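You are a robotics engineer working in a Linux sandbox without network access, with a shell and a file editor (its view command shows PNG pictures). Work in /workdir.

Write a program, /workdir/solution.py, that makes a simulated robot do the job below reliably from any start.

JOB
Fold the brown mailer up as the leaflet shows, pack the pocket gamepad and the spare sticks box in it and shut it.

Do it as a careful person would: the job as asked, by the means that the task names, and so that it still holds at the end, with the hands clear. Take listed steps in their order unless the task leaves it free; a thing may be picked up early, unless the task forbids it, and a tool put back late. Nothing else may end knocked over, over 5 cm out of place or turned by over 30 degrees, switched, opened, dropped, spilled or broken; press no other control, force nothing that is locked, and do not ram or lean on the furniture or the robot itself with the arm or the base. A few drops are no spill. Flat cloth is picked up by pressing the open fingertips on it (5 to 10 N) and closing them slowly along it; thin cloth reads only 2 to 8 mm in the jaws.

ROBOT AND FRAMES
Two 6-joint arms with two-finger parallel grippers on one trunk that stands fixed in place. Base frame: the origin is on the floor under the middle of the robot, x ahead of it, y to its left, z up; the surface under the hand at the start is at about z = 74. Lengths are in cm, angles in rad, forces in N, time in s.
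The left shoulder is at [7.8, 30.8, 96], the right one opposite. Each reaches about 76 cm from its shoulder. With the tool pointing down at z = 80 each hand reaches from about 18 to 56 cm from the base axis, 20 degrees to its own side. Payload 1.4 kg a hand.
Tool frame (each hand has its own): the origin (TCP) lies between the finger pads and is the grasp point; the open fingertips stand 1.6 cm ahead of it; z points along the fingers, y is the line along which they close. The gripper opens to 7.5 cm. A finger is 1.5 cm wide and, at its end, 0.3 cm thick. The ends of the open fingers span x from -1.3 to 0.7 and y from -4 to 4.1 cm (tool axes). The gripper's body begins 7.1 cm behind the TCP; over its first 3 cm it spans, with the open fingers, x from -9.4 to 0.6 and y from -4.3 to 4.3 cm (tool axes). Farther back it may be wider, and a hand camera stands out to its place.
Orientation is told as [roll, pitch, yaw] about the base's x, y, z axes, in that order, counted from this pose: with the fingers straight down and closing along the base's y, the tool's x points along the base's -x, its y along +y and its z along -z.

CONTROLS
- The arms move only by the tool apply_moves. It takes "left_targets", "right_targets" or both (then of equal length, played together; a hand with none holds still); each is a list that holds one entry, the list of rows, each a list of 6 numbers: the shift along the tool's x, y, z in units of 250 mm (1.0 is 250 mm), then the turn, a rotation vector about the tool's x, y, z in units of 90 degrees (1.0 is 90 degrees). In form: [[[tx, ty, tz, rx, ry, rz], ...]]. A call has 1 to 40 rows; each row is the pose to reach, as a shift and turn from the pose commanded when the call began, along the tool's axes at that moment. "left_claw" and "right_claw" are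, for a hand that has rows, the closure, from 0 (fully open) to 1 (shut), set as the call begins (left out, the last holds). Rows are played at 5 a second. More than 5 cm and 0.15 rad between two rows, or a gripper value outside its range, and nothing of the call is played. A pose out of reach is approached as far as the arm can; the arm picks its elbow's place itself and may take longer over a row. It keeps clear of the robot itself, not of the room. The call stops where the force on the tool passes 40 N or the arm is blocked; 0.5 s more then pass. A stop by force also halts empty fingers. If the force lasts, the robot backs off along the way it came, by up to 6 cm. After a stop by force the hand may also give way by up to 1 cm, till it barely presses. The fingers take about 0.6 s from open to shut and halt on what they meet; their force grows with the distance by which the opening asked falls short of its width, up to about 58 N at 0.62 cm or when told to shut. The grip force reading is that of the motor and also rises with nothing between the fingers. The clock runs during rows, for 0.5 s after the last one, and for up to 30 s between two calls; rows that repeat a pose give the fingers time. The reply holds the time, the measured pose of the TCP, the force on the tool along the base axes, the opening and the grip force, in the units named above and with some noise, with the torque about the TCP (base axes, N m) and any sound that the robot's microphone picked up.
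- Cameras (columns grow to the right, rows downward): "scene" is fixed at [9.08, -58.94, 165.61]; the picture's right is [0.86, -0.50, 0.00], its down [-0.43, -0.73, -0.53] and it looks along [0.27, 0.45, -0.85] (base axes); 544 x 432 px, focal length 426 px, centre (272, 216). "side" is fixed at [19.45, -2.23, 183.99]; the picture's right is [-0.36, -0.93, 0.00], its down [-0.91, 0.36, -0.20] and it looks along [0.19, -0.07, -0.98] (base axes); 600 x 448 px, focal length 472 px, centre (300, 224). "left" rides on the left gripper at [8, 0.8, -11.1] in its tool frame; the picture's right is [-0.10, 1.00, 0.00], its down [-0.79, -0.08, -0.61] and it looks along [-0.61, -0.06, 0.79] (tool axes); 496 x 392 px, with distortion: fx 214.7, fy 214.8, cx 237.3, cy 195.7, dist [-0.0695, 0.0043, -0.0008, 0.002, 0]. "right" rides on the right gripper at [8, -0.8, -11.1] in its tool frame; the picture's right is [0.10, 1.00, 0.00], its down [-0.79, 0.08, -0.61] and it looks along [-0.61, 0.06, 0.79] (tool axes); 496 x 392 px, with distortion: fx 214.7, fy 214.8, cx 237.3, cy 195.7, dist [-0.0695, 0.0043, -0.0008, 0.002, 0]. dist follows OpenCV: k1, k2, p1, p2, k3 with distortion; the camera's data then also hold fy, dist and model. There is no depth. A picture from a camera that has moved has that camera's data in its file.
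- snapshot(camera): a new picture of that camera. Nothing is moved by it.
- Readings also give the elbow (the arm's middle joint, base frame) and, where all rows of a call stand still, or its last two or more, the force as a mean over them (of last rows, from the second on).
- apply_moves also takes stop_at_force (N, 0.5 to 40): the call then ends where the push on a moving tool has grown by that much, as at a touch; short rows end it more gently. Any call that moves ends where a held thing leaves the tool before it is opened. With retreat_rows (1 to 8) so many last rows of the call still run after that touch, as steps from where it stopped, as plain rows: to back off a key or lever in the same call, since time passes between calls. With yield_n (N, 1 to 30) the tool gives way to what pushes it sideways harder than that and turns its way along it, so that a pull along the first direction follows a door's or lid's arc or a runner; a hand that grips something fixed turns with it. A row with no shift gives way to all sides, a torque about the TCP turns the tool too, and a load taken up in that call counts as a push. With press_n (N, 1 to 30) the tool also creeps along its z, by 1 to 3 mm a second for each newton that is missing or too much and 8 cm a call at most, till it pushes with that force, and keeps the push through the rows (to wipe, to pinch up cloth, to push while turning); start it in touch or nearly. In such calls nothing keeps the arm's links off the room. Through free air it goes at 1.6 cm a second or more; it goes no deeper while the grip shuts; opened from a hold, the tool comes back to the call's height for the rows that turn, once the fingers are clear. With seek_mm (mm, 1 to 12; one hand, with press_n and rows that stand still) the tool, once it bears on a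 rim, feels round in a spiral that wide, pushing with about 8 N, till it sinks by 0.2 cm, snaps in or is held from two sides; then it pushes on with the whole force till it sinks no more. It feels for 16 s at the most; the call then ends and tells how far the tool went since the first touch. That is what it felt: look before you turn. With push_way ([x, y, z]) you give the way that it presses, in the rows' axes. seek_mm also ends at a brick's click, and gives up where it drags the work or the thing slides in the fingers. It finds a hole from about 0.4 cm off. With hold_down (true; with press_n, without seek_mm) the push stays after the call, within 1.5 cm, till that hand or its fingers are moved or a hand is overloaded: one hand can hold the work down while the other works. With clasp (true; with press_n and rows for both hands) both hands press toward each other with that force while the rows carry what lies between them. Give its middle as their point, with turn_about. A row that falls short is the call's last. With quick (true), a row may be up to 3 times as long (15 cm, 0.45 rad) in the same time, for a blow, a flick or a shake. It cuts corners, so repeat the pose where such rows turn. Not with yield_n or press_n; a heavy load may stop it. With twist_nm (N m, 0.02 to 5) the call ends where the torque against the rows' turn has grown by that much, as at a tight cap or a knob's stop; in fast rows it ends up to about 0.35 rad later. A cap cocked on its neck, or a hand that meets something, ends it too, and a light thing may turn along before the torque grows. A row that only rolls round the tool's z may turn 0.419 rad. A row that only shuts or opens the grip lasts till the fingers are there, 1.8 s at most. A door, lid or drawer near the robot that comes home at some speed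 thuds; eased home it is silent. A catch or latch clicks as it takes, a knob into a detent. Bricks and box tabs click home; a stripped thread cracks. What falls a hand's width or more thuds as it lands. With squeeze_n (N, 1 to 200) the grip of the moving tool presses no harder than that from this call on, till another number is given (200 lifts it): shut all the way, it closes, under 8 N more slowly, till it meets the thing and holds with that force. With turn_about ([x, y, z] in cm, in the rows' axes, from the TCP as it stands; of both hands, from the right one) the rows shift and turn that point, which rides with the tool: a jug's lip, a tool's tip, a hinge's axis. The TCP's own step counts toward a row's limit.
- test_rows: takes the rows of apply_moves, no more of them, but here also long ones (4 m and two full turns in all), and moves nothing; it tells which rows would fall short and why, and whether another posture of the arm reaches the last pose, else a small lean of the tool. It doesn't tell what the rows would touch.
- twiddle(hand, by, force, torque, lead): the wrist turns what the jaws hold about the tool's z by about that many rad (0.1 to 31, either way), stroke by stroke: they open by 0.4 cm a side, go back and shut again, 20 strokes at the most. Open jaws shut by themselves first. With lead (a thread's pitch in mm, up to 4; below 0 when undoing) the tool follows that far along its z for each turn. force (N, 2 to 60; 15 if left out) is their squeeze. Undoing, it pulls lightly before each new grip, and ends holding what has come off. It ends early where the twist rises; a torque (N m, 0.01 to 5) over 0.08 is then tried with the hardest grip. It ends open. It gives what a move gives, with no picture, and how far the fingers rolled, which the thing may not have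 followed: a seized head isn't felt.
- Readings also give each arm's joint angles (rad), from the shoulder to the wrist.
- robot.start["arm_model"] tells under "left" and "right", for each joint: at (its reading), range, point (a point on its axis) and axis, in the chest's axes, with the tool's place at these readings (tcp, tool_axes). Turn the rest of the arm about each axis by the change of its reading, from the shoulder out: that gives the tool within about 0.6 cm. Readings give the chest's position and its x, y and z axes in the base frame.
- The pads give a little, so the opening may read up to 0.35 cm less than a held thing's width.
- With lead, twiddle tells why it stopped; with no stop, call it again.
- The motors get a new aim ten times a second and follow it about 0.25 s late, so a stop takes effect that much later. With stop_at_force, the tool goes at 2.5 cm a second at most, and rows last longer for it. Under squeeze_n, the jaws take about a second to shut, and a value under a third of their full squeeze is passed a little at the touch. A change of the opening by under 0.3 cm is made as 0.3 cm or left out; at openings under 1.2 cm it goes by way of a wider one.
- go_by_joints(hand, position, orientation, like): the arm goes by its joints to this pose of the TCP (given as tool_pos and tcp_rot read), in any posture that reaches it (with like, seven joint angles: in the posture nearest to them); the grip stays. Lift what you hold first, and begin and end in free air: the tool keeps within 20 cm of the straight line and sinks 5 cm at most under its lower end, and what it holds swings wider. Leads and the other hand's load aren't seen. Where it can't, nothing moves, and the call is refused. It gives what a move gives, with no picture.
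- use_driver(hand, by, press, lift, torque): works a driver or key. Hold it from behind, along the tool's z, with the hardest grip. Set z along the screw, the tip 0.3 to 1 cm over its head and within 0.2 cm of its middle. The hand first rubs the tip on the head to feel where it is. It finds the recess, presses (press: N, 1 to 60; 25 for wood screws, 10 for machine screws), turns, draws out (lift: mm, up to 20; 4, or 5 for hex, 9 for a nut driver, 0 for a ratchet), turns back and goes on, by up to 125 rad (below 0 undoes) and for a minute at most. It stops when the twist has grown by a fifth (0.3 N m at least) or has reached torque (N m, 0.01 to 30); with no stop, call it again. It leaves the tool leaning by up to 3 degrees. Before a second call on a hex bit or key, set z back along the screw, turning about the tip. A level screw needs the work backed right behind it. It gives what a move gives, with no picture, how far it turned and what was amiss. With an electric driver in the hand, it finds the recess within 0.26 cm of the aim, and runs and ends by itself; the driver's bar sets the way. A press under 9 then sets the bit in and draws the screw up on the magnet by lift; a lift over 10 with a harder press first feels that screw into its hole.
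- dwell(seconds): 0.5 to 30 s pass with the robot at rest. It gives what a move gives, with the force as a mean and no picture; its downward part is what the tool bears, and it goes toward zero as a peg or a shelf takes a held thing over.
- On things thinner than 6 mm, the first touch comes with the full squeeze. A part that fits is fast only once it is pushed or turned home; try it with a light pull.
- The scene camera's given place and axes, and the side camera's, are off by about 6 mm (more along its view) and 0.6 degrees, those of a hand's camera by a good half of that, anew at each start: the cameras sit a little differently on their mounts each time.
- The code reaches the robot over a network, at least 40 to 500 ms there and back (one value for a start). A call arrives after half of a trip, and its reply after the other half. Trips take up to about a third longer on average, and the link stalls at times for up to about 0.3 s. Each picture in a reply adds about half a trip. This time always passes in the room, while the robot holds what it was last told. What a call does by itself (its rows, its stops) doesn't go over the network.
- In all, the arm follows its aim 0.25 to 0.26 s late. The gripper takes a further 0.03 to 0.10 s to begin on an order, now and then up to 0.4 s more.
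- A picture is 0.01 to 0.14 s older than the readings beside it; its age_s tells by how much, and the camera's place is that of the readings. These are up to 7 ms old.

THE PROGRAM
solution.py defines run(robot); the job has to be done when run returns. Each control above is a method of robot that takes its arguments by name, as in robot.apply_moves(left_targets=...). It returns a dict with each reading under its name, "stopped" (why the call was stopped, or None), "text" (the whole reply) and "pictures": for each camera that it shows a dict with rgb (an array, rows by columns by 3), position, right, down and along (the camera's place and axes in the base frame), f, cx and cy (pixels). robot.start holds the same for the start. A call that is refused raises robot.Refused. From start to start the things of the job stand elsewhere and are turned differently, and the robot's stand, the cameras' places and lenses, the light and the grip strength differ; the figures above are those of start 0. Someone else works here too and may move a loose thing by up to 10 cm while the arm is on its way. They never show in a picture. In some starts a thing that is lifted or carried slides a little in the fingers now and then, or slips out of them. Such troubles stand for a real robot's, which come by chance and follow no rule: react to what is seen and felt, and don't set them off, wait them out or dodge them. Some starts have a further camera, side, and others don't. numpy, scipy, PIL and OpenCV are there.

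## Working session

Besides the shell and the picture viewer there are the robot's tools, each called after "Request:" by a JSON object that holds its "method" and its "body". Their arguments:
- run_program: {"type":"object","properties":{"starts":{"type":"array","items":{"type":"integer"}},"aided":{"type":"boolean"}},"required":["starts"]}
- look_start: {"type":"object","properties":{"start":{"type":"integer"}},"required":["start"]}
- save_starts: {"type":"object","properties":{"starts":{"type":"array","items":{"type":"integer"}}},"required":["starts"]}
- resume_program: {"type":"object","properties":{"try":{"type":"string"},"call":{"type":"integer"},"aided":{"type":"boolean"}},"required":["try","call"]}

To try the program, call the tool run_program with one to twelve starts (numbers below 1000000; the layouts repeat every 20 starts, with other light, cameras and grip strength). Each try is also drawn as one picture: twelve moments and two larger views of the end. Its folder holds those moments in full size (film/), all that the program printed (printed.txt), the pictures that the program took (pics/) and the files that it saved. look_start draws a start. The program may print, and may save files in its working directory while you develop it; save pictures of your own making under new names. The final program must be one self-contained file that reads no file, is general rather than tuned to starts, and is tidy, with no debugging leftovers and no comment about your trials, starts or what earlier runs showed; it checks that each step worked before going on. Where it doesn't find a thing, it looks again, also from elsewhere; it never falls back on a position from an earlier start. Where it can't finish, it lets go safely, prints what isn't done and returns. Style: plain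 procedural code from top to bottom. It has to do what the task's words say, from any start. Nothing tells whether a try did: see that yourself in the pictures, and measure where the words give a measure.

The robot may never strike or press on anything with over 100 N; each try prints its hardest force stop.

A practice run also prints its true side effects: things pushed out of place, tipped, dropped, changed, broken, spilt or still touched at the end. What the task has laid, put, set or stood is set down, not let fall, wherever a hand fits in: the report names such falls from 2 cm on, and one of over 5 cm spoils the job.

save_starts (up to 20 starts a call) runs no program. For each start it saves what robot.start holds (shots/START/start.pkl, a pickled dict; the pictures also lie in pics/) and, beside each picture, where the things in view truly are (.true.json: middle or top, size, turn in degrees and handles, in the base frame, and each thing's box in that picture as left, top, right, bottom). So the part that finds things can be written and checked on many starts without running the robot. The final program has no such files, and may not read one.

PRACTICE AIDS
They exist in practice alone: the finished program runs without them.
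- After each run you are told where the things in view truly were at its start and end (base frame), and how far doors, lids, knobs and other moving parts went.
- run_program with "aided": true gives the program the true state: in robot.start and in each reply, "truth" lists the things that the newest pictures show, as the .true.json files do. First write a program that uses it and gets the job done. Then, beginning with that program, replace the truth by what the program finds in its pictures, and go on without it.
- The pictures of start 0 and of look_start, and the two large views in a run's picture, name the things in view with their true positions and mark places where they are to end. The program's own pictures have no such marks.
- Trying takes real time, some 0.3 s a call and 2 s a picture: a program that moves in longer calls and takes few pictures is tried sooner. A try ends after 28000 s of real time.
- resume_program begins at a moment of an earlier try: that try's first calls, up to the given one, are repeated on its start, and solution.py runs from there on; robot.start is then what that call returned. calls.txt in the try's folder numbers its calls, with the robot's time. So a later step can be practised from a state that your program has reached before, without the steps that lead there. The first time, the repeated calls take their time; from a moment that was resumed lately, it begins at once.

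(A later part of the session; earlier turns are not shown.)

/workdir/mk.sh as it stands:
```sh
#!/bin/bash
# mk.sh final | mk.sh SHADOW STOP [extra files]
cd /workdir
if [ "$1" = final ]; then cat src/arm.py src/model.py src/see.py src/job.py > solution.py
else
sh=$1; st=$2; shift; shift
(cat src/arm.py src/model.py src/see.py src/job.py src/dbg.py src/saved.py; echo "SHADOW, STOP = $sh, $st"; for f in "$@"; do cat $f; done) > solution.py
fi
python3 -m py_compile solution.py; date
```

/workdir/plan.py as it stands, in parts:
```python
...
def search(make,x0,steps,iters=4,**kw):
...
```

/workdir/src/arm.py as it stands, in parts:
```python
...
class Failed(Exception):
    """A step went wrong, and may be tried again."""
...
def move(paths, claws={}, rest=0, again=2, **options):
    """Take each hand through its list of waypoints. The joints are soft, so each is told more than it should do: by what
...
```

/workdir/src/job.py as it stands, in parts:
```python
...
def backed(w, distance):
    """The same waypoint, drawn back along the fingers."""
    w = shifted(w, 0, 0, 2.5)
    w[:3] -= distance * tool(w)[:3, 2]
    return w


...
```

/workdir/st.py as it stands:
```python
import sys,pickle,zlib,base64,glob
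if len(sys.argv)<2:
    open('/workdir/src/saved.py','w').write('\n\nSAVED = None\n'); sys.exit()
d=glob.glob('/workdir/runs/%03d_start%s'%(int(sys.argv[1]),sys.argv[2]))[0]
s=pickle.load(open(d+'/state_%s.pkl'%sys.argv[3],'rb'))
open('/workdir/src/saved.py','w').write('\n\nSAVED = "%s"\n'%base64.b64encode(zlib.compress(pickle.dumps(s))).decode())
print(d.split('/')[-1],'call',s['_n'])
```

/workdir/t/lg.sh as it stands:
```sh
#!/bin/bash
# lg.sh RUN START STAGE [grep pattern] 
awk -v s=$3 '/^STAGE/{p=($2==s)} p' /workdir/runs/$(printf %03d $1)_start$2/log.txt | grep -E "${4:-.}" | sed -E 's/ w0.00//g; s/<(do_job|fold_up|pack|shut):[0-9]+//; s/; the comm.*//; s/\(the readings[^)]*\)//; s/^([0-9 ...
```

```bash
cd /workdir; W=175 t/lg.sh 85 602 1 | cut -c1-175; W=175 t/lg.sh 85 602 2 | cut -c1-175; W=175 t/lg.sh 85 602 18 | grep -v "travel\|let_go" | cut -c1-175; W=175 t/lg.sh 84 519 18 | grep -v "travel\|let_go" | cut -c1-175
```

```text
STAGE 1 move the gamepad out of the way call 54
 THING gamepad [15, 16, 17] near=False floor=0.0 -> (41.6,34.5,83.0) true (41.6,34.6,74.8,82.0,.0)
 THING sticks box [15, 16, 17] near=False floor=0.0 -> (40.8,-21.2,112.3) true (40.7,-21.1,75.0,-69.0,.0)
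 TRY 1
 THING gamepad [15, 16, 17] near=False floor=0.0 -> (41.6,34.5,83.0) true (41.6,34.6,74.8,82.0,.0)
 THING sticks box [15, 16, 17] near=False floor=0.0 -> (40.8,-21.2,112.3) true (40.7,-21.1,75.0,-69.0,.0)
 THING gamepad [15, 16, 17] near=False floor=0.0 -> (41.6,34.5,83.0) true (41.6,34.6,74.8,82.0,.0)
55 travel:783<take:935 BOX(27.3,9.7,-13.0,.0) err(-.1,.0,.4) GAM(41.6,34.6,74.8,82.0,.0) STI(40.7,-21.1,75.0,-69.0,.0) | r(6.8,-22.8,15.0) off(-.2,.0,0) F(2,0,0) w7.49 
56 take:938<park:1000 | l(8.6,27.5,4.3) off(-.1,.2,-.2) F(0,1,2) w7.49 
 THING gamepad [18] near=True floor=0.0 -> (41.8,34.8,81.6) true (41.6,34.6,74.8,82.0,.0)
59 take:948<park:1000 | l(8.6,27.6,.4) off(-.2,.0,0) F(-1,-1,2) w7.49 
60 take:951<park:1000 | l(8.7,27.6,.4) off(-.1,.0,-.1) F(0,-1,2) w4.95 
61 take:959<park:1000 GAM(41.5,34.6,76.3,82.0,.0) | l(8.5,27.5,1.9) off(-.3,-.1,-.1) F(0,-0,-3) w4.95 
62 set_down:967<park:1001 GAM(43.5,34.9,74.8,82.0,.0) | l(10.4,28.3,2.1) off(.0,.1,.1) F(-6,-2,1) w4.72 
63 set_down:969<park:1001 | l(10.4,28.1,1.7) off(.0,.0,.0) F(1,1,2) w3.82 stopped in row 1 (left hand): the held thing left the tool
64 let_go:808<withdraw:1438 | l(10.1,28.3,1.7) off(-.2,.2,0) F(-3,-1,1) w5.30 
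65 let_go:809<withdraw:1438 | l(10.3,28.3,8.6) off(-.1,.3,-.1) F(0,-1,-2) w5.30 
66 travel:783<withdraw:1439 | l(4.0,21.7,14.8) off(-.2,.0,-.2) F(-2,0,0) w5.30 
69 travel:783<look:849 | l(4.0,21.8,14.9) off(-.1,.1,-.1) F(1,1,1) w5.30 r(6.8,-22.8,15.0) off(-.2,.0,.0) F(-2,-1,0) w7.49 
 LOOK [19, 20] share 0.99 box (27.3,9.8,-12.6) err (-.04,.13,.39) 
 THING gamepad [19, 20] near=False floor=0.0 -> (43.5,35.0,82.6) true (43.5,34.9,74.8,82.0,.0)
 THING sticks box [19, 20] near=False floor=0.0 -> None true (40.7,-21.1,75.0,-69.0,.0)
73 travel:783<locate:865 | l(15.7,25.2,14.8) off(.0,0,-.2) F(-7,0,-2) w5.30 r(17.5,-25.8,15.0) off(-.3,-.2,0) F(-6,-1,-1) w7.49 
 THING sticks box [21, 22] near=False floor=0.0 -> (40.7,-21.1,110.0) true (40.7,-21.1,75.0,-69.0,.0)
STAGE 2 move the sticks box out of the way call 76
 THING gamepad [21, 22] near=False floor=0.0 -> (43.6,34.9,81.5) true (43.5,34.9,74.8,82.0,.0)
 THING sticks box [21, 22] near=False floor=0.0 -> (40.7,-21.1,110.0) true (40.7,-21.1,75.0,-69.0,.0)
 TRY 1
 THING gamepad [21, 22] near=False floor=0.0 -> (43.6,34.9,81.5) true (43.5,34.9,74.8,82.0,.0)
 THING sticks box [21, 22] near=False floor=0.0 -> (40.7,-21.1,110.0) true (40.7,-21.1,75.0,-69.0,.0)
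 THING sticks box [21, 22] near=False floor=0.0 -> (40.7,-21.1,110.0) true (40.7,-21.1,75.0,-69.0,.0)
77 travel:783<take:935 | l(4.2,21.6,15.2) off(.1,0,.2) F(2,-1,0) w5.30 
78 take:938<park:1000 | r(19.9,-27.5,4.4) off(.0,-.3,-.1) F(-1,-1,0) w7.49 
 THING sticks box [23] near=True floor=0.0 -> (40.7,-20.9,111.1) true (40.7,-21.1,75.0,-69.0,.0)
81 take:948<park:1000 | r(19.6,-27.0,.5) off(-.2,.1,.1) F(0,0,1) w7.49 
82 take:951<park:1000 | r(19.5,-26.8,.3) off(-.3,.3,-.2) F(0,0,2) w4.41 
83 take:959<park:1000 STI(41.0,-21.0,76.9,-68.0,1.0) | r(19.6,-26.6,2.1) off(-.1,.5,.1) F(0,0,-1) w4.41 
84 set_down:967<park:1001 STI(48.8,-26.4,76.7,-70.0,1.0) | r(28.5,-30.3,2.0) off(0,.0,.0) F(-5,0,1) w4.41 
85 set_down:969<park:1001 STI(48.3,-26.5,75.0,-70.0,.0) | r(28.2,-30.4,.3) off(-.3,0,-.2) F(-1,0,5) w4.41 
86 set_down:973<park:1001 | r(28.4,-30.3,.2) off(-.1,.0,-.2) F(0,1,-1) w5.11 
87 set_down:974<park:1001 | r(28.5,-30.2,9.4) off(0,.1,0) F(0,0,-2) w5.11 
88 travel:783<look:849 | l(4.1,21.6,15.1) off(0,.1,.1) F(2,0,0) w5.30 r(7.0,-23.1,15.1) off(.1,-.3,.1) F(2,1,1) w5.11 
 LOOK [24, 25] share 0.99 box (27.3,9.7,-12.6) err (.02,.00,.39) 
 THING gamepad [24, 25] near=False floor=0.0 -> (43.6,34.9,83.0) true (43.5,34.9,74.8,82.0,.0)
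 THING sticks box [24, 25] near=False floor=0.0 -> None true (48.5,-26.4,75.0,-70.0,.0)
92 travel:783<locate:865 | l(15.7,25.1,15.0) off(.1,-.2,.0) F(-6,1,-1) w5.30 r(17.7,-25.2,14.8) off(.0,.2,-.2) F(-6,-2,-2) w5.11 
 THING sticks box [26, 27] near=False floor=0.0 -> (48.6,-26.6,110.4) true (48.5,-26.4,75.0,-70.0,.0)
STAGE 18 fold the lid's left wing call 420
 TRY 1
421 release:1172<take_hold:1180 BOX(39.0,1.9,4.0,.0) err(.9,.9,2.5) GAM(40.0,2.5,75.2,95.0,.0) STI(40.0,1.1,77.0,-87.0,2.0) | l(-6.5,4.7,5.1) off(-.1,-.3,0) F(-3,0,-2) w0.23 
 LOOK [72, 73] share 0.98 box (39.1,2.0,4.0) err (.10,.12,.02) lid=-2/-1
430 take_hold:1190<hold:1210 | r(-5.9,-5.1,4.8) off(-.3,.1,-.3) F(-3,-2,2) w3.51 
431 take_hold:1192<hold:1210 | r(-5.5,-5.3,5.3) off(.2,0,.2) F(-1,1,-1) w2.03 
432 take_hold:1193<hold:1210 BOX(39.6,1.8,3.0,1.0) err(-.5,.2,1.0) GAM(40.5,2.3,75.3,95.0,1.0) | r(-5.4,-5.4,5.4) off(.3,-.1,.3) F(0,-0,-1) w0.23 
433 take_hold:1196<hold:1210 | r(-5.4,-5.2,5.5) off(.3,.1,.4) F(0,0,16) w0.23 
 LOOK [74] share 0.95 box (39.9,1.3,1.0) err (.25,-.47,-1.98) lid=-0/-1
438 fold_wing:1350 | l(6.3,11.5,13.0) off(0,-.1,0) F(-4,0,0) w5.03 
439 fold_wing:1351 STI(40.5,1.0,76.9,-88.0,2.0) lid=-6 wingL=-2 | l(6.2,11.3,12.9) off(-.2,-.2,-.1) F(-1,2,3) w0.20 
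440 fold_wing:1352 wingL=126 | l(4.2,7.8,13.2) off(.2,.9,0) F(-1,6,-1) w0.20 
441 fold_wing:1353 wingL=78 | l(3.7,9.7,13.4) off(.2,.5,.1) F(2,-2,-2) w0.20 
444 fold_wing:1355 | l(3.0,16.4,17.3) off(-.1,-.1,-.1) F(-5,-1,-1) w2.50 
446 fold_wing:1357 | l(4.6,11.3,13.0) off(-.2,-.2,-.1) F(0,0,1) w4.99 
447 fold_wing:1359 wingL=118 | l(4.4,7.8,12.7) off(-.4,.6,-.4) F(3,1,-1) w4.99 
448 fold_wing:1360 lid=-2 wingL=134 | l(4.3,6.6,12.7) off(-.3,.6,-.4) F(3,1,-1) w3.51 
449 fold_wing:1361 wingL=169 | l(5.7,5.4,12.8) off(.0,.6,-.3) F(-4,2,0) w1.29 
450 fold_wing:1362 wingL=122 | l(4.7,7.6,12.9) off(-.1,.4,-.2) F(4,0,0) w4.41 
451 fold_wing:1363 wingL=93 | l(5.1,14.7,15.1) off(.2,.2,.0) F(-5,-2,0) w4.41 
 LOOK [75] share 0.93 box (39.7,1.2,1.0) err (.02,-.49,-.98) lid=-3/-2 wingL=75/93
 TRY 2
456 fold_wing:1357 | l(4.7,11.6,13.0) off(-.2,.1,-.1) F(3,1,1) w4.99 
457 fold_wing:1359 wingL=124 | l(4.6,7.3,12.6) off(-.2,.1,-.5) F(4,1,-1) w4.99 
458 fold_wing:1360 wingL=140 | l(4.5,6.3,12.7) off(-.1,.3,-.4) F(3,1,-1) w3.47 
459 fold_wing:1361 topR=83 wingL=170 | l(5.6,4.9,12.8) off(-.1,.1,-.3) F(-3,1,0) w1.21 
460 fold_wing:1362 wingL=127 | l(4.6,7.1,12.8) off(-.2,-.1,-.3) F(2,0,-2) w4.41 
461 fold_wing:1363 wingL=98 | l(5.1,14.3,15.2) off(.1,-.2,.1) F(-5,-2,0) w4.41 
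 LOOK [76] share 0.94 box (39.7,1.2,1.0) err (.02,-.39,-.98) lid=-3/-1 wingL=92/98
STAGE 18 fold the lid's left wing call 379
 TRY 1
380 release:1172<take_hold:1180 | l(-5.8,5.4,5.1) off(.1,.3,0) F(-2,-2,-2) w0.26 
 LOOK [68, 69] share 0.97 box (39.6,2.8,.2) err (.16,.14,.18) lid=-2/-2
389 take_hold:1190<hold:1210 | r(-6.0,-5.4,4.8) off(-.3,-.1,-.3) F(-2,-3,3) w3.54 
390 take_hold:1192<hold:1210 | r(-5.6,-5.3,5.1) off(.1,0,-.0) F(0,1,-3) w2.03 
391 take_hold:1193<hold:1210 BOX(40.0,2.6,-1.0,1.0) err(-.4,.2,1.2) GAM(41.4,3.0,75.3,-92.0,1.0) STI(41.5,1.8,77.1,-92.0,3.0) lid=-1 | r(-5.6,-5.3,5.1) off(.1,.0,.0) F(-1,1,0)
392 take_hold:1196<hold:1210 | r(-5.7,-5.3,5.2) off(.0,.0,.1) F(0,3,10) w0.23 
 LOOK [70] share 0.95 box (40.2,2.2,-2.7) err (.29,-.25,-1.67) lid=-2/-1
397 fold_wing:1350 | l(6.6,11.5,12.9) off(.2,-.1,-.1) F(5,1,0) w5.05 
398 fold_wing:1351 lid=-5 wingL=-1 | l(6.2,11.3,12.9) off(-.2,-.3,-.1) F(1,0,0) w0.20 
399 fold_wing:1352 BOX(40.0,2.3,-2.0,.0) err(.2,-.1,-.7) wingL=126 | l(4.3,7.5,13.3) off(.3,.5,.1) F(-2,4,-1) w0.20 
400 fold_wing:1353 wingL=77 | l(3.8,9.4,13.4) off(.2,.1,.1) F(3,-1,-2) w0.20 
403 fold_wing:1355 | l(2.9,16.5,17.1) off(-.3,0,-.2) F(-5,-2,-2) w2.49 
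405 fold_wing:1357 | l(4.7,11.4,12.9) off(-.1,-.1,-.3) F(2,0,0) w4.99 
406 fold_wing:1359 wingL=117 | l(4.6,7.5,13.0) off(-.2,.4,-.1) F(4,3,0) w5.02 
407 fold_wing:1360 lid=-3 wingL=132 | l(4.4,6.5,13.0) off(-.1,.6,-.2) F(3,2,0) w3.51 
408 fold_wing:1361 wingL=166 | l(5.5,5.5,12.9) off(-.1,.7,-.1) F(-4,2,1) w1.22 
409 fold_wing:1362 wingL=120 | l(4.8,7.4,13.1) off(-.1,.2,0) F(3,1,-1) w4.41 
410 fold_wing:1363 wingL=91 | l(4.8,14.8,15.4) off(-.2,.3,.2) F(-5,-1,0) w4.41 
 LOOK [71] share 0.93 box (40.1,1.9,-3.1) err (-.03,-.30,-1.06) lid=-3/-2 wingL=60/91
 TRY 2
415 fold_wing:1357 | l(4.7,11.6,12.9) off(-.1,.1,-.2) F(4,2,0) w5.02 
416 fold_wing:1359 wingL=122 | l(4.6,7.2,13.0) off(-.2,.0,-.1) F(4,2,0) w5.02 
417 fold_wing:1360 lid=-1 wingL=138 | l(4.4,6.2,13.0) off(-.1,.2,-.1) F(5,2,0) w3.54 
418 fold_wing:1361 lid=-3 wingL=169 | l(5.6,5.0,12.8) off(-.1,.2,-.2) F(-4,0,0) w1.22 
419 fold_wing:1362 wingL=123 | l(4.6,7.2,12.9) off(-.3,.0,-.2) F(3,0,-1) w4.44 
420 fold_wing:1363 lid=-2 wingL=97 | l(5.0,14.2,15.2) off(.0,-.3,.0) F(-3,-1,0) w4.44 
 LOOK [72] share 0.93 box (40.1,1.9,-3.1) err (.03,-.30,-1.06) lid=-3/-2 wingL=98/97
```

```bash
cd /workdir; python3 st.py; ./mk.sh final; sed -n 480,492p src/job.py; python3 - <<'EOF'
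import ast, re, builtins
src=open('/workdir/solution.py').read()
t=ast.parse(src)
names=[n.id for n in ast.walk(t) if isinstance(n,ast.Name) and isinstance(n.ctx,ast.Load)]+[n.attr for n in ast.walk(t) if isinstance(n,ast.Attribute)]
top=[]
for n in t.body:
    if isinstance(n,(ast.FunctionDef,ast.ClassDef)): top.append(n.name)
    elif isinstance(n,ast.Assign):
        top+= [x.id for tg in n.targets for x in ast.walk(tg) if isinstance(x,ast.Name)]
print("unused top:",[n for n in top if n not in names], "dups:", {n for n in top if top.count(n)>1})
for f in ast.walk(t):
    if isinstance(f,ast.FunctionDef):
        st={n.id for n in ast.walk(f) if isinstance(n,ast.Name) and isinstance(n.ctx,ast.Store)}|{a.arg for g in ast.walk(f) if isinstance(g,(ast.FunctionDef,ast.Lambda)) for a in g.args.args}
        ld={n.id for n in ast.walk(f) if isinstance(n,ast.Name) and isinstance(n.ctx,ast.Load)}
        u=st-ld-{"_"}
        if u: print("unused in",f.name,u)
for f in t.body:
    if isinstance(f,ast.FunctionDef):
        st={n.id for n in ast.walk(f) if isinstance(n,ast.Name) and isinstance(n.ctx,ast.Store)}|{a.arg for g in ast.walk(f) if isinstance(g,(ast.FunctionDef,ast.Lambda)) for a in g.args.args+[x for x in (g.args.vararg,g.args.kwarg) if x]}|{g.name for g in ast.walk(f) if isinstance(g,ast.FunctionDef)}|{g.name for g in ast.walk(f) if isinstance(g,ast.ExceptHandler)}
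        ld={n.id for n in ast.walk(f) if isinstance(n,ast.Name) and isinstance(n.ctx,ast.Load)}
        und=ld-st-set(top)-set(dir(builtins))-{"np","cv2","re","contextlib","Rotation"}
        if und: print("undefined in",f.name,und)
print("no docstring:",[f.name for f in t.body if isinstance(f,ast.FunctionDef) and not ast.get_docstring(f)])
print("lines",src.count("\n"),"longest",max(map(len,src.split("\n"))))
print([l for l in src.split("\n") if re.search(r"truth|pickle|open\(|debug|trial|earlier|print\(",l)])
keys=set(re.findall(r'S\["(\w+)"\]',src)); print(sorted(keys))
EOF
```

```text
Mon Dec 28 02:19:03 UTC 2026
def draw_back():
    hold(S["holder"] or "left", "lid")
    release()


def fold_ear(hand, end):
    """Swing the ear of the back wall (end 1) or of the front wall (end -1) far in, so that it comes to rest about square."""
    def at(angle, torque=0.0, clear=0.0):
        c, s = dirs(angle)
        off = clear + np.interp(angle, [0, 30], [1.0 + 0.3 * end, 0.65])
        lean = [np.interp(angle, [0, 90, 150], v) for v in (([-8, -18, -33], [32, 34, 33]) if end > 0 else ([-8, 0, 5], [25, 25, 24]))]
        return spot((end * (5.95 - 4.1 * s + off * c), 9.5 + 4.1 * c + off * s, 2.4), 72, lean,
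                    np.array([-end * c, -s, 0]) * torque / 4.5, 2.0, side=SIDE[hand])
unused top: ['run'] dups: set()
undefined in repeat {'rests'}
no docstring: ['expm', 'rotvec', 'rot', 'pose', 'inv', 'carry', 'joint_errors', 'foot_error', 'joints', 'begin', 'attitude', 'turn_and_lean', 'flat_pose', 'claw', 'opening', 'dirs', 'prism', 'project', 'sample', 'ramp', 'distance_to', 'widened', 'other', 'lift_off', 'holds', 'park', 'strayed', 'draw_back', 'fold_ears', 'fold_up', 'pack', 'shut', 'run']
lines 1538 longest 145
['def footprint(outlines, place, grow=0.0, origin=GRID[0, 0], shape=GRID.shape[:2]):', '        inner, outer = [footprint(outlines, np.array([0, 0, yaw]), grow, np.full(2, -n / 2), (2 * n + 1,) * 2) for grow in (0, rim)]', '                for trial in [x + size * step, x - size * step] + [x + step * (value - x[k]) / steps[k] for value in scan]:', '                    value = score(trial)', '                        x, best = trial, value', '    views = sorted(views, key=lambda v: -np.sum(from_above(v, name, height)[footprint([outline], place)]))[:3]', '    mouth = footprint([PANELS["floor"][3]], S["box"])', '    free = widened(~widened(~mat, 1), 1) | footprint(BLANK, S["box"], 1)', '    cells = {n: GRID[footprint([p[3]], centre)] - centre[:2] for n, p in PANELS.items()}', '    shapes = {n: footprint([THINGS[n]["outline"]], places[n]) for n in THINGS}', '        kernel = footprint([THINGS[name]["outline"]], np.array([0, 0, places[name][2] + turn]), 0, np.full(2, -7), (29, 29))', '            print("%s: %s; trying again" % (what, why))', '    room = [x for x in np.arange(27, farthest + 0.1, 0.5) if S["table"][footprint([PANELS["tuck"][3]], np.array([x, y, 0]))].all()]', '    busy = footprint([area(-6, 6, 23.5), area(-6, 0, 28), area(-10, 12, 17)], work) | footprint([area(20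, 25, 13)], near)', '        busy |= footprint(BLANK, S["box"] + t * (near - S["box"])) | footprint([area(-6, 6, 23.5)], near + t * (work - near))', '        print("The mailer is folded, packed and shut.")', '        print("Stopped: %s. Still to do: %s." % (why, ", ".join(to_do)))']
['adrift', 'aim', 'angles', 'arm', 'box', 'chest', 'clicks', 'creased', 'drag', 'errors', 'floor', 'free', 'goal', 'held_by', 'holder', 'loaded', 'mat', 'mount', 'place', 'rechecks', 'reply', 'robot', 'table', 'taken', 'tint', 'told', 'trim', 'tuck', 'views', 'way']
```

```bash
cd /workdir; cat > t/x_int.py <<'EOF'


ONCE = {"set_down": 1, "lower_lid": 1}
_set_down, _lower_lid = set_down, lower_lid


def set_down(hand, w):
    if ONCE["set_down"]:
        ONCE["set_down"] -= 1
        move({hand: [backed(w, 1.5)]}, again=0)
        raise Failed("test interruption")
    _set_down(hand, w)


def lower_lid(hand):
    _lower_lid(hand)
    if ONCE["lower_lid"]:
        ONCE["lower_lid"] -= 1
        raise Failed("test interruption")
EOF
python3 st.py 85 749 15; ./mk.sh 0 99 t/x_int.py
```

```text
085_start749 call 315
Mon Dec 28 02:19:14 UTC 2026
```

Request:
{"method": "resume_program", "body": {"try": "085_start749", "call": 315, "aided": true}}

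```text
start 749: the program ran to its end; ended at 901 s after 174 calls; force stops 0; side effects: none; picture: runs/086_start749/film.png
truly, at the start (base frame, cm): brown mailer middle [33.0, -2.5, 74.1], turned -67.0 degrees; pocket gamepad middle [54.3, 24.2, 74.8], turned 72.0 degrees; brown mailer inside top [33.3, -2.4, 74.3], turned -67.0 degrees; spare sticks box middle [53.6, -34.3, 75.0], turned -108.0 degrees; brown mailer right front ear middle [29.6, -16.9, 74.1], turned to -0.0 degrees (shut 90.0, open 0.0); brown mailer right outer wall middle [38.0, -14.5, 74.1], turned to -0.0 degrees (shut 90.0, open 0.0); brown mailer right wall top middle [39.3, -17.7, 74.1], turned to 0.0 degrees (shut 90.0, open 0.0); brown mailer front wall middle [24.9, -5.9, 74.1], turned to 0.0 degrees (shut 90.0, open 0.0); brown mailer right inner wall middle [40.7, -20.9, 74.1], turned to 0.0 degrees (shut 90.0, open 0.0); brown mailer right back ear middle [45.6, -10.2, 74.1], turned to 0.0 degrees (shut 90.0, open 0.0); brown mailer back wall middle [41.1, 0.9, 74.1], turned to -0.0 degrees (shut 90.0, open 0.0); brown mailer left front ear middle [20.3, 5.2, 74.1], turned to -0.0 degrees (shut 90.0, open 0.0); brown mailer left inner wall middle [25.2, 15.8, 74.1], turned to 0.0 degrees (shut 90.0, open 0.0); brown mailer left outer wall middle [27.9, 9.5, 74.1], turned to -0.0 degrees (shut 90.0, open 0.0); brown mailer right lid wing middle [53.3, -5.9, 74.1], turned to 0.0 degrees (shut 90.0, open 0.0); brown mailer lid middle [49.0, 4.2, 74.1], turned to -0.0 degrees (shut 90.0, open 0.0)
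truly, at the end (base frame, cm): brown mailer middle [39.7, -4.2, 74.1], turned -90.0 degrees; pocket gamepad middle [41.0, -3.8, 75.1], turned 90.0 degrees; brown mailer inside top [40.1, -4.2, 74.3], turned -90.0 degrees; spare sticks box middle [40.8, -5.0, 76.9], turned -89.0 degrees; brown mailer left wall top middle [39.7, 5.3, 80.5], turned to 81.9 degrees (shut 90.0, open 0.0); brown mailer right wall top middle [39.7, -13.7, 80.5], turned to 81.0 degrees (shut 90.0, open 0.0); brown mailer left outer wall middle [39.7, 5.6, 77.3], turned to 89.6 degrees (shut 90.0, open 0.0); brown mailer left front ear middle [36.6, 5.3, 77.2], turned to 89.5 degrees (shut 90.0, open 0.0); brown mailer left inner wall middle [39.7, 4.9, 77.4], turned to 97.4 degrees (shut 90.0, open 0.0); brown mailer left lid wing middle [39.9, 4.4, 77.9], turned to 91.4 degrees (shut 90.0, open 0.0); brown mailer right outer wall middle [39.7, -14.1, 77.3], turned to 89.6 degrees (shut 90.0, open 0.0); brown mailer left back ear middle [42.8, 5.3, 77.1], turned to 89.5 degrees (shut 90.0, open 0.0); brown mailer right inner wall middle [39.7, -13.4, 77.5], turned to 98.3 degrees (shut 90.0, open 0.0); brown mailer right front ear middle [36.6, -13.7, 77.2], turned to 89.5 degrees (shut 90.0, open 0.0); brown mailer right lid wing middle [39.9, -12.9, 77.9], turned to 91.6 degrees (shut 90.0, open 0.0); brown mailer right back ear middle [42.8, -13.7, 77.1], turned to 89.5 degrees (shut 90.0, open 0.0)
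truly, parts that move: brown mailer right front ear turns from 90 (shut) to 0 (open) degrees: -0 at the start, -27.9 to 148.3 on the way, 89.5 at the end; brown mailer right outer wall turns from 90 (shut) to 0 (open) degrees: -0 at the start, -0 to 90.4 on the way, 89.6 at the end; brown mailer right wall top turns from 90 (shut) to 0 (open) degrees: 0 at the start, 0 to 98.5 on the way, 81 at the end; brown mailer front wall turns from 90 (shut) to 0 (open) degrees: 0 at the start, 0 to 147.2 on the way, 89.3 at the end; brown mailer right inner wall turns from 90 (shut) to 0 (open) degrees: 0 at the start, 0 to 110.1 on the way, 98.3 at the end; brown mailer right back ear turns from 90 (shut) to 0 (open) degrees: 0 at the start, -5.9 to 149.3 on the way, 89.5 at the end; brown mailer back wall turns from 90 (shut) to 0 (open) degrees: -0 at the start, -0 to 92.5 on the way, 91 at the end; brown mailer left front ear turns from 90 (shut) to 0 (open) degrees: -0 at the start, -27.9 to 149.5 on the way, 89.5 at the end
pack the gamepad: test interruption; trying again
stage 15 pack the gamepad took 2
shut the lid: test interruption; trying again
stage 20 shut the lid took 2
The mailer is folded, packed and shut.
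```

```bash
cd /workdir; W=175 t/lg.sh 86 749 20 | cut -c1-175;  W=175 t/lg.sh 86 749 15 | cut -c1-150 | sed -n 8,26p
```

```text
STAGE 20 shut the lid call 144
 TRY 1
145 travel:783<lower_lid:1391 | r(5.1,-14.1,22.0) off(.1,-.1,.0) F(-1,-1,1) w4.79 
146 lower_lid:1392<lower_lid:1779 | r(9.4,-3.4,22.3) off(.1,.1,-.1) F(-5,-3,-2) w4.79 
147 lower_lid:1394<lower_lid:1779 back=91 lid=11 tuck=88 | r(2.7,-3.5,16.6) off(-.2,0,-.2) F(1,3,3) w4.81 
148 lower_lid:1395<lower_lid:1779 lid=26 tuck=109 | r(.6,-3.5,13.8) off(-.1,.0,-.1) F(-4,-2,4) w4.83 
149 lower_lid:1397<lower_lid:1779 tuck=107 | r(.2,-3.5,13.9) off(-.4,0,.2) F(-1,0,3) w4.03 
150 release:1172<lower_lid:1398 BOX(38.6,-4.4,1.0,.0) err(.2,.2,-.4) | l(-6.0,5.1,5.2) off(.2,.2,.1) F(3,0,-4) w0.24 
151 let_go:808<release:1173 BOX(38.9,-4.4,-1.0,.0) err(-.1,.2,1.6) STI(39.9,-5.1,76.9,-90.0,2.0) lid=24 | l(-6.2,5.3,5.0) off(-.1,.2,-.1) F(0,-1,-1) w2.23 
152 let_go:809<release:1173 | l(-6.2,10.8,9.3) off(0,.2,.0) F(2,-2,-2) w2.23 
153 travel:783<release:1174 | l(-1.7,22.0,15.0) off(.0,0,.0) F(-3,-1,-2) w2.23 
154 lower_lid:1401<lower_lid:1779 lid=34 tuck=112 | r(-1.0,-3.5,12.6) off(.1,0,.4) F(1,2,3) w4.01 
155 lower_lid:1401<lower_lid:1779 lid=47 | r(-2.2,-3.6,11.1) off(-.1,-.1,.4) F(0,3,5) w4.05 
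156 lower_lid:1401<lower_lid:1779 BOX(39.8,-4.2,.0,.0) err(-1.0,0,.6) GAM(41.0,-3.8,75.1,90.0,.0) STI(40.8,-4.9,76.9,-89.0,2.0) lid=63 tuck=108 | r(-2.2,-3.6,9.0) off(.5,-.1,-
157 lower_lid:1401<lower_lid:1779 lid=71 tuck=104 | r(-2.7,-3.4,7.9) off(.4,.1,0) F(0,0,4) w4.05 
159 let_go:807<withdraw:1438 | r(-2.7,-3.4,7.8) off(.1,.0,-.1) F(-3,-1,7) w4.42 
160 let_go:808<withdraw:1438 | r(-2.2,-3.5,8.3) off(.6,-.1,.3) F(0,-1,0) w5.51 
161 let_go:809<withdraw:1438 | r(-6.9,-3.5,13.1) off(.0,0,-.5) F(1,-1,-3) w5.53 
162 travel:783<withdraw:1439 | r(-1.3,-23.0,14.9) off(0,.0,-.1) F(-1,1,0) w5.53 
164 travel:783<look:849 | l(-1.8,22.1,15.2) off(0,.0,.2) F(-2,1,0) w2.23 r(-1.3,-23.0,14.8) off(0,-.0,-.2) F(0,0,0) w5.53 
 LOOK [24, 25] share 0.91 box (39.9,-4.3,.2) err (.10,-.14,.24) lid=98/70 tuck=80/103
 TRY 2
168 travel:783<shut_lid:1416 | r(-4.2,-3.6,13.7) off(-.3,-.1,-.2) F(-3,-4,-1) w5.81 
169 shut_lid:1418 lid=92 tuck=88 | r(-5.5,-3.8,6.9) off(-.8,-.3,-.1) F(0,2,20) w5.76 
170 lift_off:800<shut_lid:1419 | r(-5.4,-3.8,11.9) off(0,-.0,0) F(2,4,0) w5.81 
171 travel:783<look:849 | l(-2.1,22.1,14.8) off(-.2,.1,-.2) F(-3,0,0) w2.23 r(-1.1,-23.0,14.9) off(.0,0,-.1) F(3,-1,0) w5.81 
 LOOK [26, 27] share 0.91 box (39.8,-4.3,.1) err (.14,-.08,.06) lid=91/92 tuck=90/88
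END 900.1
 THING gamepad [2, 3] near=False floor=0.0 -> (54.4,24.2,74.4) true (54.3,24.2,74.8,72.0,.0)
10 travel:783<take:935 | r(-1.2,-23.0,15.0) off(.1,.0,0) F(5,0,1) w2.96 
11 take:938<put_in:1017 | l(16.8,28.2,4.1) off(-.2,-.1,-.4) F(3,0,-0) w7.50 
 THING gamepad [4] near=True floor=0.0 -> (54.5,24.2,72.3) true (54.3,24.2,74.8,72.0,.0)
14 take:948<put_in:1017 | l(17.1,28.4,.9) off(.2,.1,.5) F(-2,0,1) w7.50 
15 take:951<put_in:1017 | l(16.9,28.4,.5) off(0,.2,.0) F(-3,1,2) w4.98 
16 take:959<put_in:1017 GAM(54.1,24.3,75.8,73.0,1.0) | l(16.7,28.7,1.5) off(-.2,.5,-.5) F(1,-1,-2) w4.98 
17 put_in:1021 GAM(37.5,-3.5,83.6,91.0,13.0) back=89 front=89 | l(-.3,.9,9.2) off(.1,.2,.3) F(-4,8,-1) w4.98 
18 set_down:1773<put_in:1023 GAM(38.6,-3.8,76.9,91.0,13.0) | l(.8,.7,2.5) off(-.1,0,-.3) F(0,-2,1) w4.98 
19 withdraw:1431 GAM(54.5,23.9,82.4,73.0,.0) | l(17.1,28.1,8.0) off(.1,-.2,.1) F(-1,0,-1) w4.98 
20 set_down:967<set_down:1775 GAM(54.3,24.0,76.4,72.0,.0) | l(16.9,28.1,2.0) off(0,-.1,.0) F(0,-0,2) w4.98 
21 set_down:969<set_down:1775 GAM(54.1,24.0,74.9,72.0,.0) | l(16.7,28.2,.4) off(-.3,-.1,0) F(-3,-1,4) w4.98 
22 set_down:973<set_down:1775 | l(17.1,28.2,.5) off(.2,0,.0) F(2,0,-2) w5.58 
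23 set_down:974<set_down:1775 | l(17.1,28.4,9.2) off(.1,.1,-.3) F(2,-1,-1) w5.58 
24 let_go:808<withdraw:1438 | l(17.2,28.4,9.4) off(.1,.1,0) F(-3,0,-1) w7.07 
25 let_go:809<withdraw:1438 | l(17.0,28.5,16.4) off(-.1,.2,-.1) F(6,-2,0) w7.07 
26 travel:783<withdraw:1439 | l(-1.7,22.1,15.0) off(0,.1,0) F(3,-1,1) w7.07 
29 travel:783<look:849 | l(-1.7,22.0,15.0) off(.0,0,-.0) F(1,0,1) w7.07 r(-1.4,-23.0,14.8) off(-.1,0,-.2) F(0,0,1) w2.96 
 LOOK [5, 6] share 0.98 box (37.8,-4.3,.8) err (.08,.03,-.22) lid=0/1
```

```bash
cd /workdir; cat t/v1.py; cat off.py; python3 st.py; ./mk.sh 0 99; python3 t/v1.py 86 749 24 25 26 27
```

```text
import sys; sys.path.insert(0,'/workdir')
from off import *
def overlay(s,box,ang,col,im):
    v=s['v']; F=frames(ang); B=flat_pose(*box); back=inv(eye(v))
    m=cover([carry(back@B@F[n],prism(p[3],0,CARD)) for n,p in PANELS.items()])
    m=cv2.resize(m,None,fx=2,fy=2,interpolation=cv2.INTER_NEAREST)
    cs,_=cv2.findContours(m,cv2.RETR_LIST,cv2.CHAIN_APPROX_NONE); cv2.drawContours(im,cs,-1,col,1)
run,st=sys.argv[1:3]; A=snaps(run,st); ims=[]
for n in map(int,sys.argv[3:]):
    s=A[n]; use(s); s['v']=view(s); im=cv2.resize(s['v']['rgb'][...,::-1].copy(),None,fx=2,fy=2,interpolation=cv2.INTER_CUBIC)
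    overlay(s,s['box'][[0,1,3]],s['angles'],(0,255,0),im); print(s['box'],{k:round(v) for k,v in s['angles'].items()})
    e=evidence(s['v'],'card'); e=cv2.resize(np.uint8(127+127*e),None,fx=2,fy=2,interpolation=cv2.INTER_NEAREST); e=cv2.cvtColor(e,cv2.COLOR_GRAY2BGR); overlay(s,s['box'][[0,1,3]],s['angles'],(0,200,0),e)
    g=np.argwhere((im==(0,255,0)).all(-1)); c=np.clip(g.mean(0).astype(int),[250,280],[610,840]); sl=np.s_[c[0]-250:c[0]+250,c[1]-280:c[1]+280]
    ims+=[im[sl],e[sl]]
mont(ims,2)
import sys; sys.path.insert(0,'/workdir')
import pickle,glob,time,numpy as np,cv2
import solution as P
from solution import *
def snaps(run,start):
    d=glob.glob(f'/workdir/runs/{int(run):03d}_start{start}')[0]
    return [s for s in (pickle.load(open(f,'rb')) for f in sorted(glob.glob(d+'/snap*.pkl'))) if 'q' in s]
def starts(run): return sorted(int(d.split('start')[1]) for d in glob.glob(f'/workdir/runs/{int(run):03d}_start*'))
def use(s):
    S.clear(); S["loaded"]=False; S.update(pickle.loads(pickle.dumps(s['S']))); S['tint']={h:(t[0],t[-1]) for h,t in S['tint'].items()}; S['reply']={h+'_joint angles':np.insert(S['told'][h],2,0) for h in HANDS}
def view(s): return P._view_of(s['cam'],s['pic'],s['q'],s['lean'],s['opening'][s['cam']])
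def mont(ims,cols,sc=1,out='/workdir/t/a.png'):
    ims=[cv2.resize(i,None,fx=sc,fy=sc,interpolation=cv2.INTER_AREA if sc<1 else cv2.INTER_CUBIC) for i in ims]
    while len(ims)%cols: ims.append(np.zeros_like(ims[0]))
    cv2.imwrite(out,np.vstack([np.hstack(ims[i:i+cols]) for i in range(0,len(ims),cols)]))
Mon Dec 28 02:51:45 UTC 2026
[39.8 -4.2 74.1  0.   0. ] {'wingR': 92, 'wingL': 92, 'topL': 82, 'topR': 81, 'outerL': 90, 'outerR': 90, 'frontL': 90, 'frontR': 90, 'innerL': 97, 'innerR': 98, 'backL': 90, 'backR': 90, 'tuck': 103, 'lid': 70, 'front': 89, 'back': 91}
[39.8 -4.2 74.1  0.   0. ] {'wingR': 92, 'wingL': 92, 'topL': 82, 'topR': 81, 'outerL': 90, 'outerR': 90, 'frontL': 90, 'frontR': 90, 'innerL': 97, 'innerR': 98, 'backL': 90, 'backR': 90, 'tuck': 103, 'lid': 70, 'front': 89, 'back': 91}
[39.7 -4.2 74.1  0.   0. ] {'wingR': 92, 'wingL': 91, 'topL': 82, 'topR': 81, 'outerL': 90, 'outerR': 90, 'frontL': 90, 'frontR': 90, 'innerL': 97, 'innerR': 98, 'backL': 90, 'backR': 90, 'tuck': 88, 'lid': 92, 'front': 89, 'back': 91}
[39.7 -4.2 74.1  0.   0. ] {'wingR': 92, 'wingL': 91, 'topL': 82, 'topR': 81, 'outerL': 90, 'outerR': 90, 'frontL': 90, 'frontR': 90, 'innerL': 97, 'innerR': 98, 'backL': 90, 'backR': 90, 'tuck': 88, 'lid': 92, 'front': 89, 'back': 91}
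```

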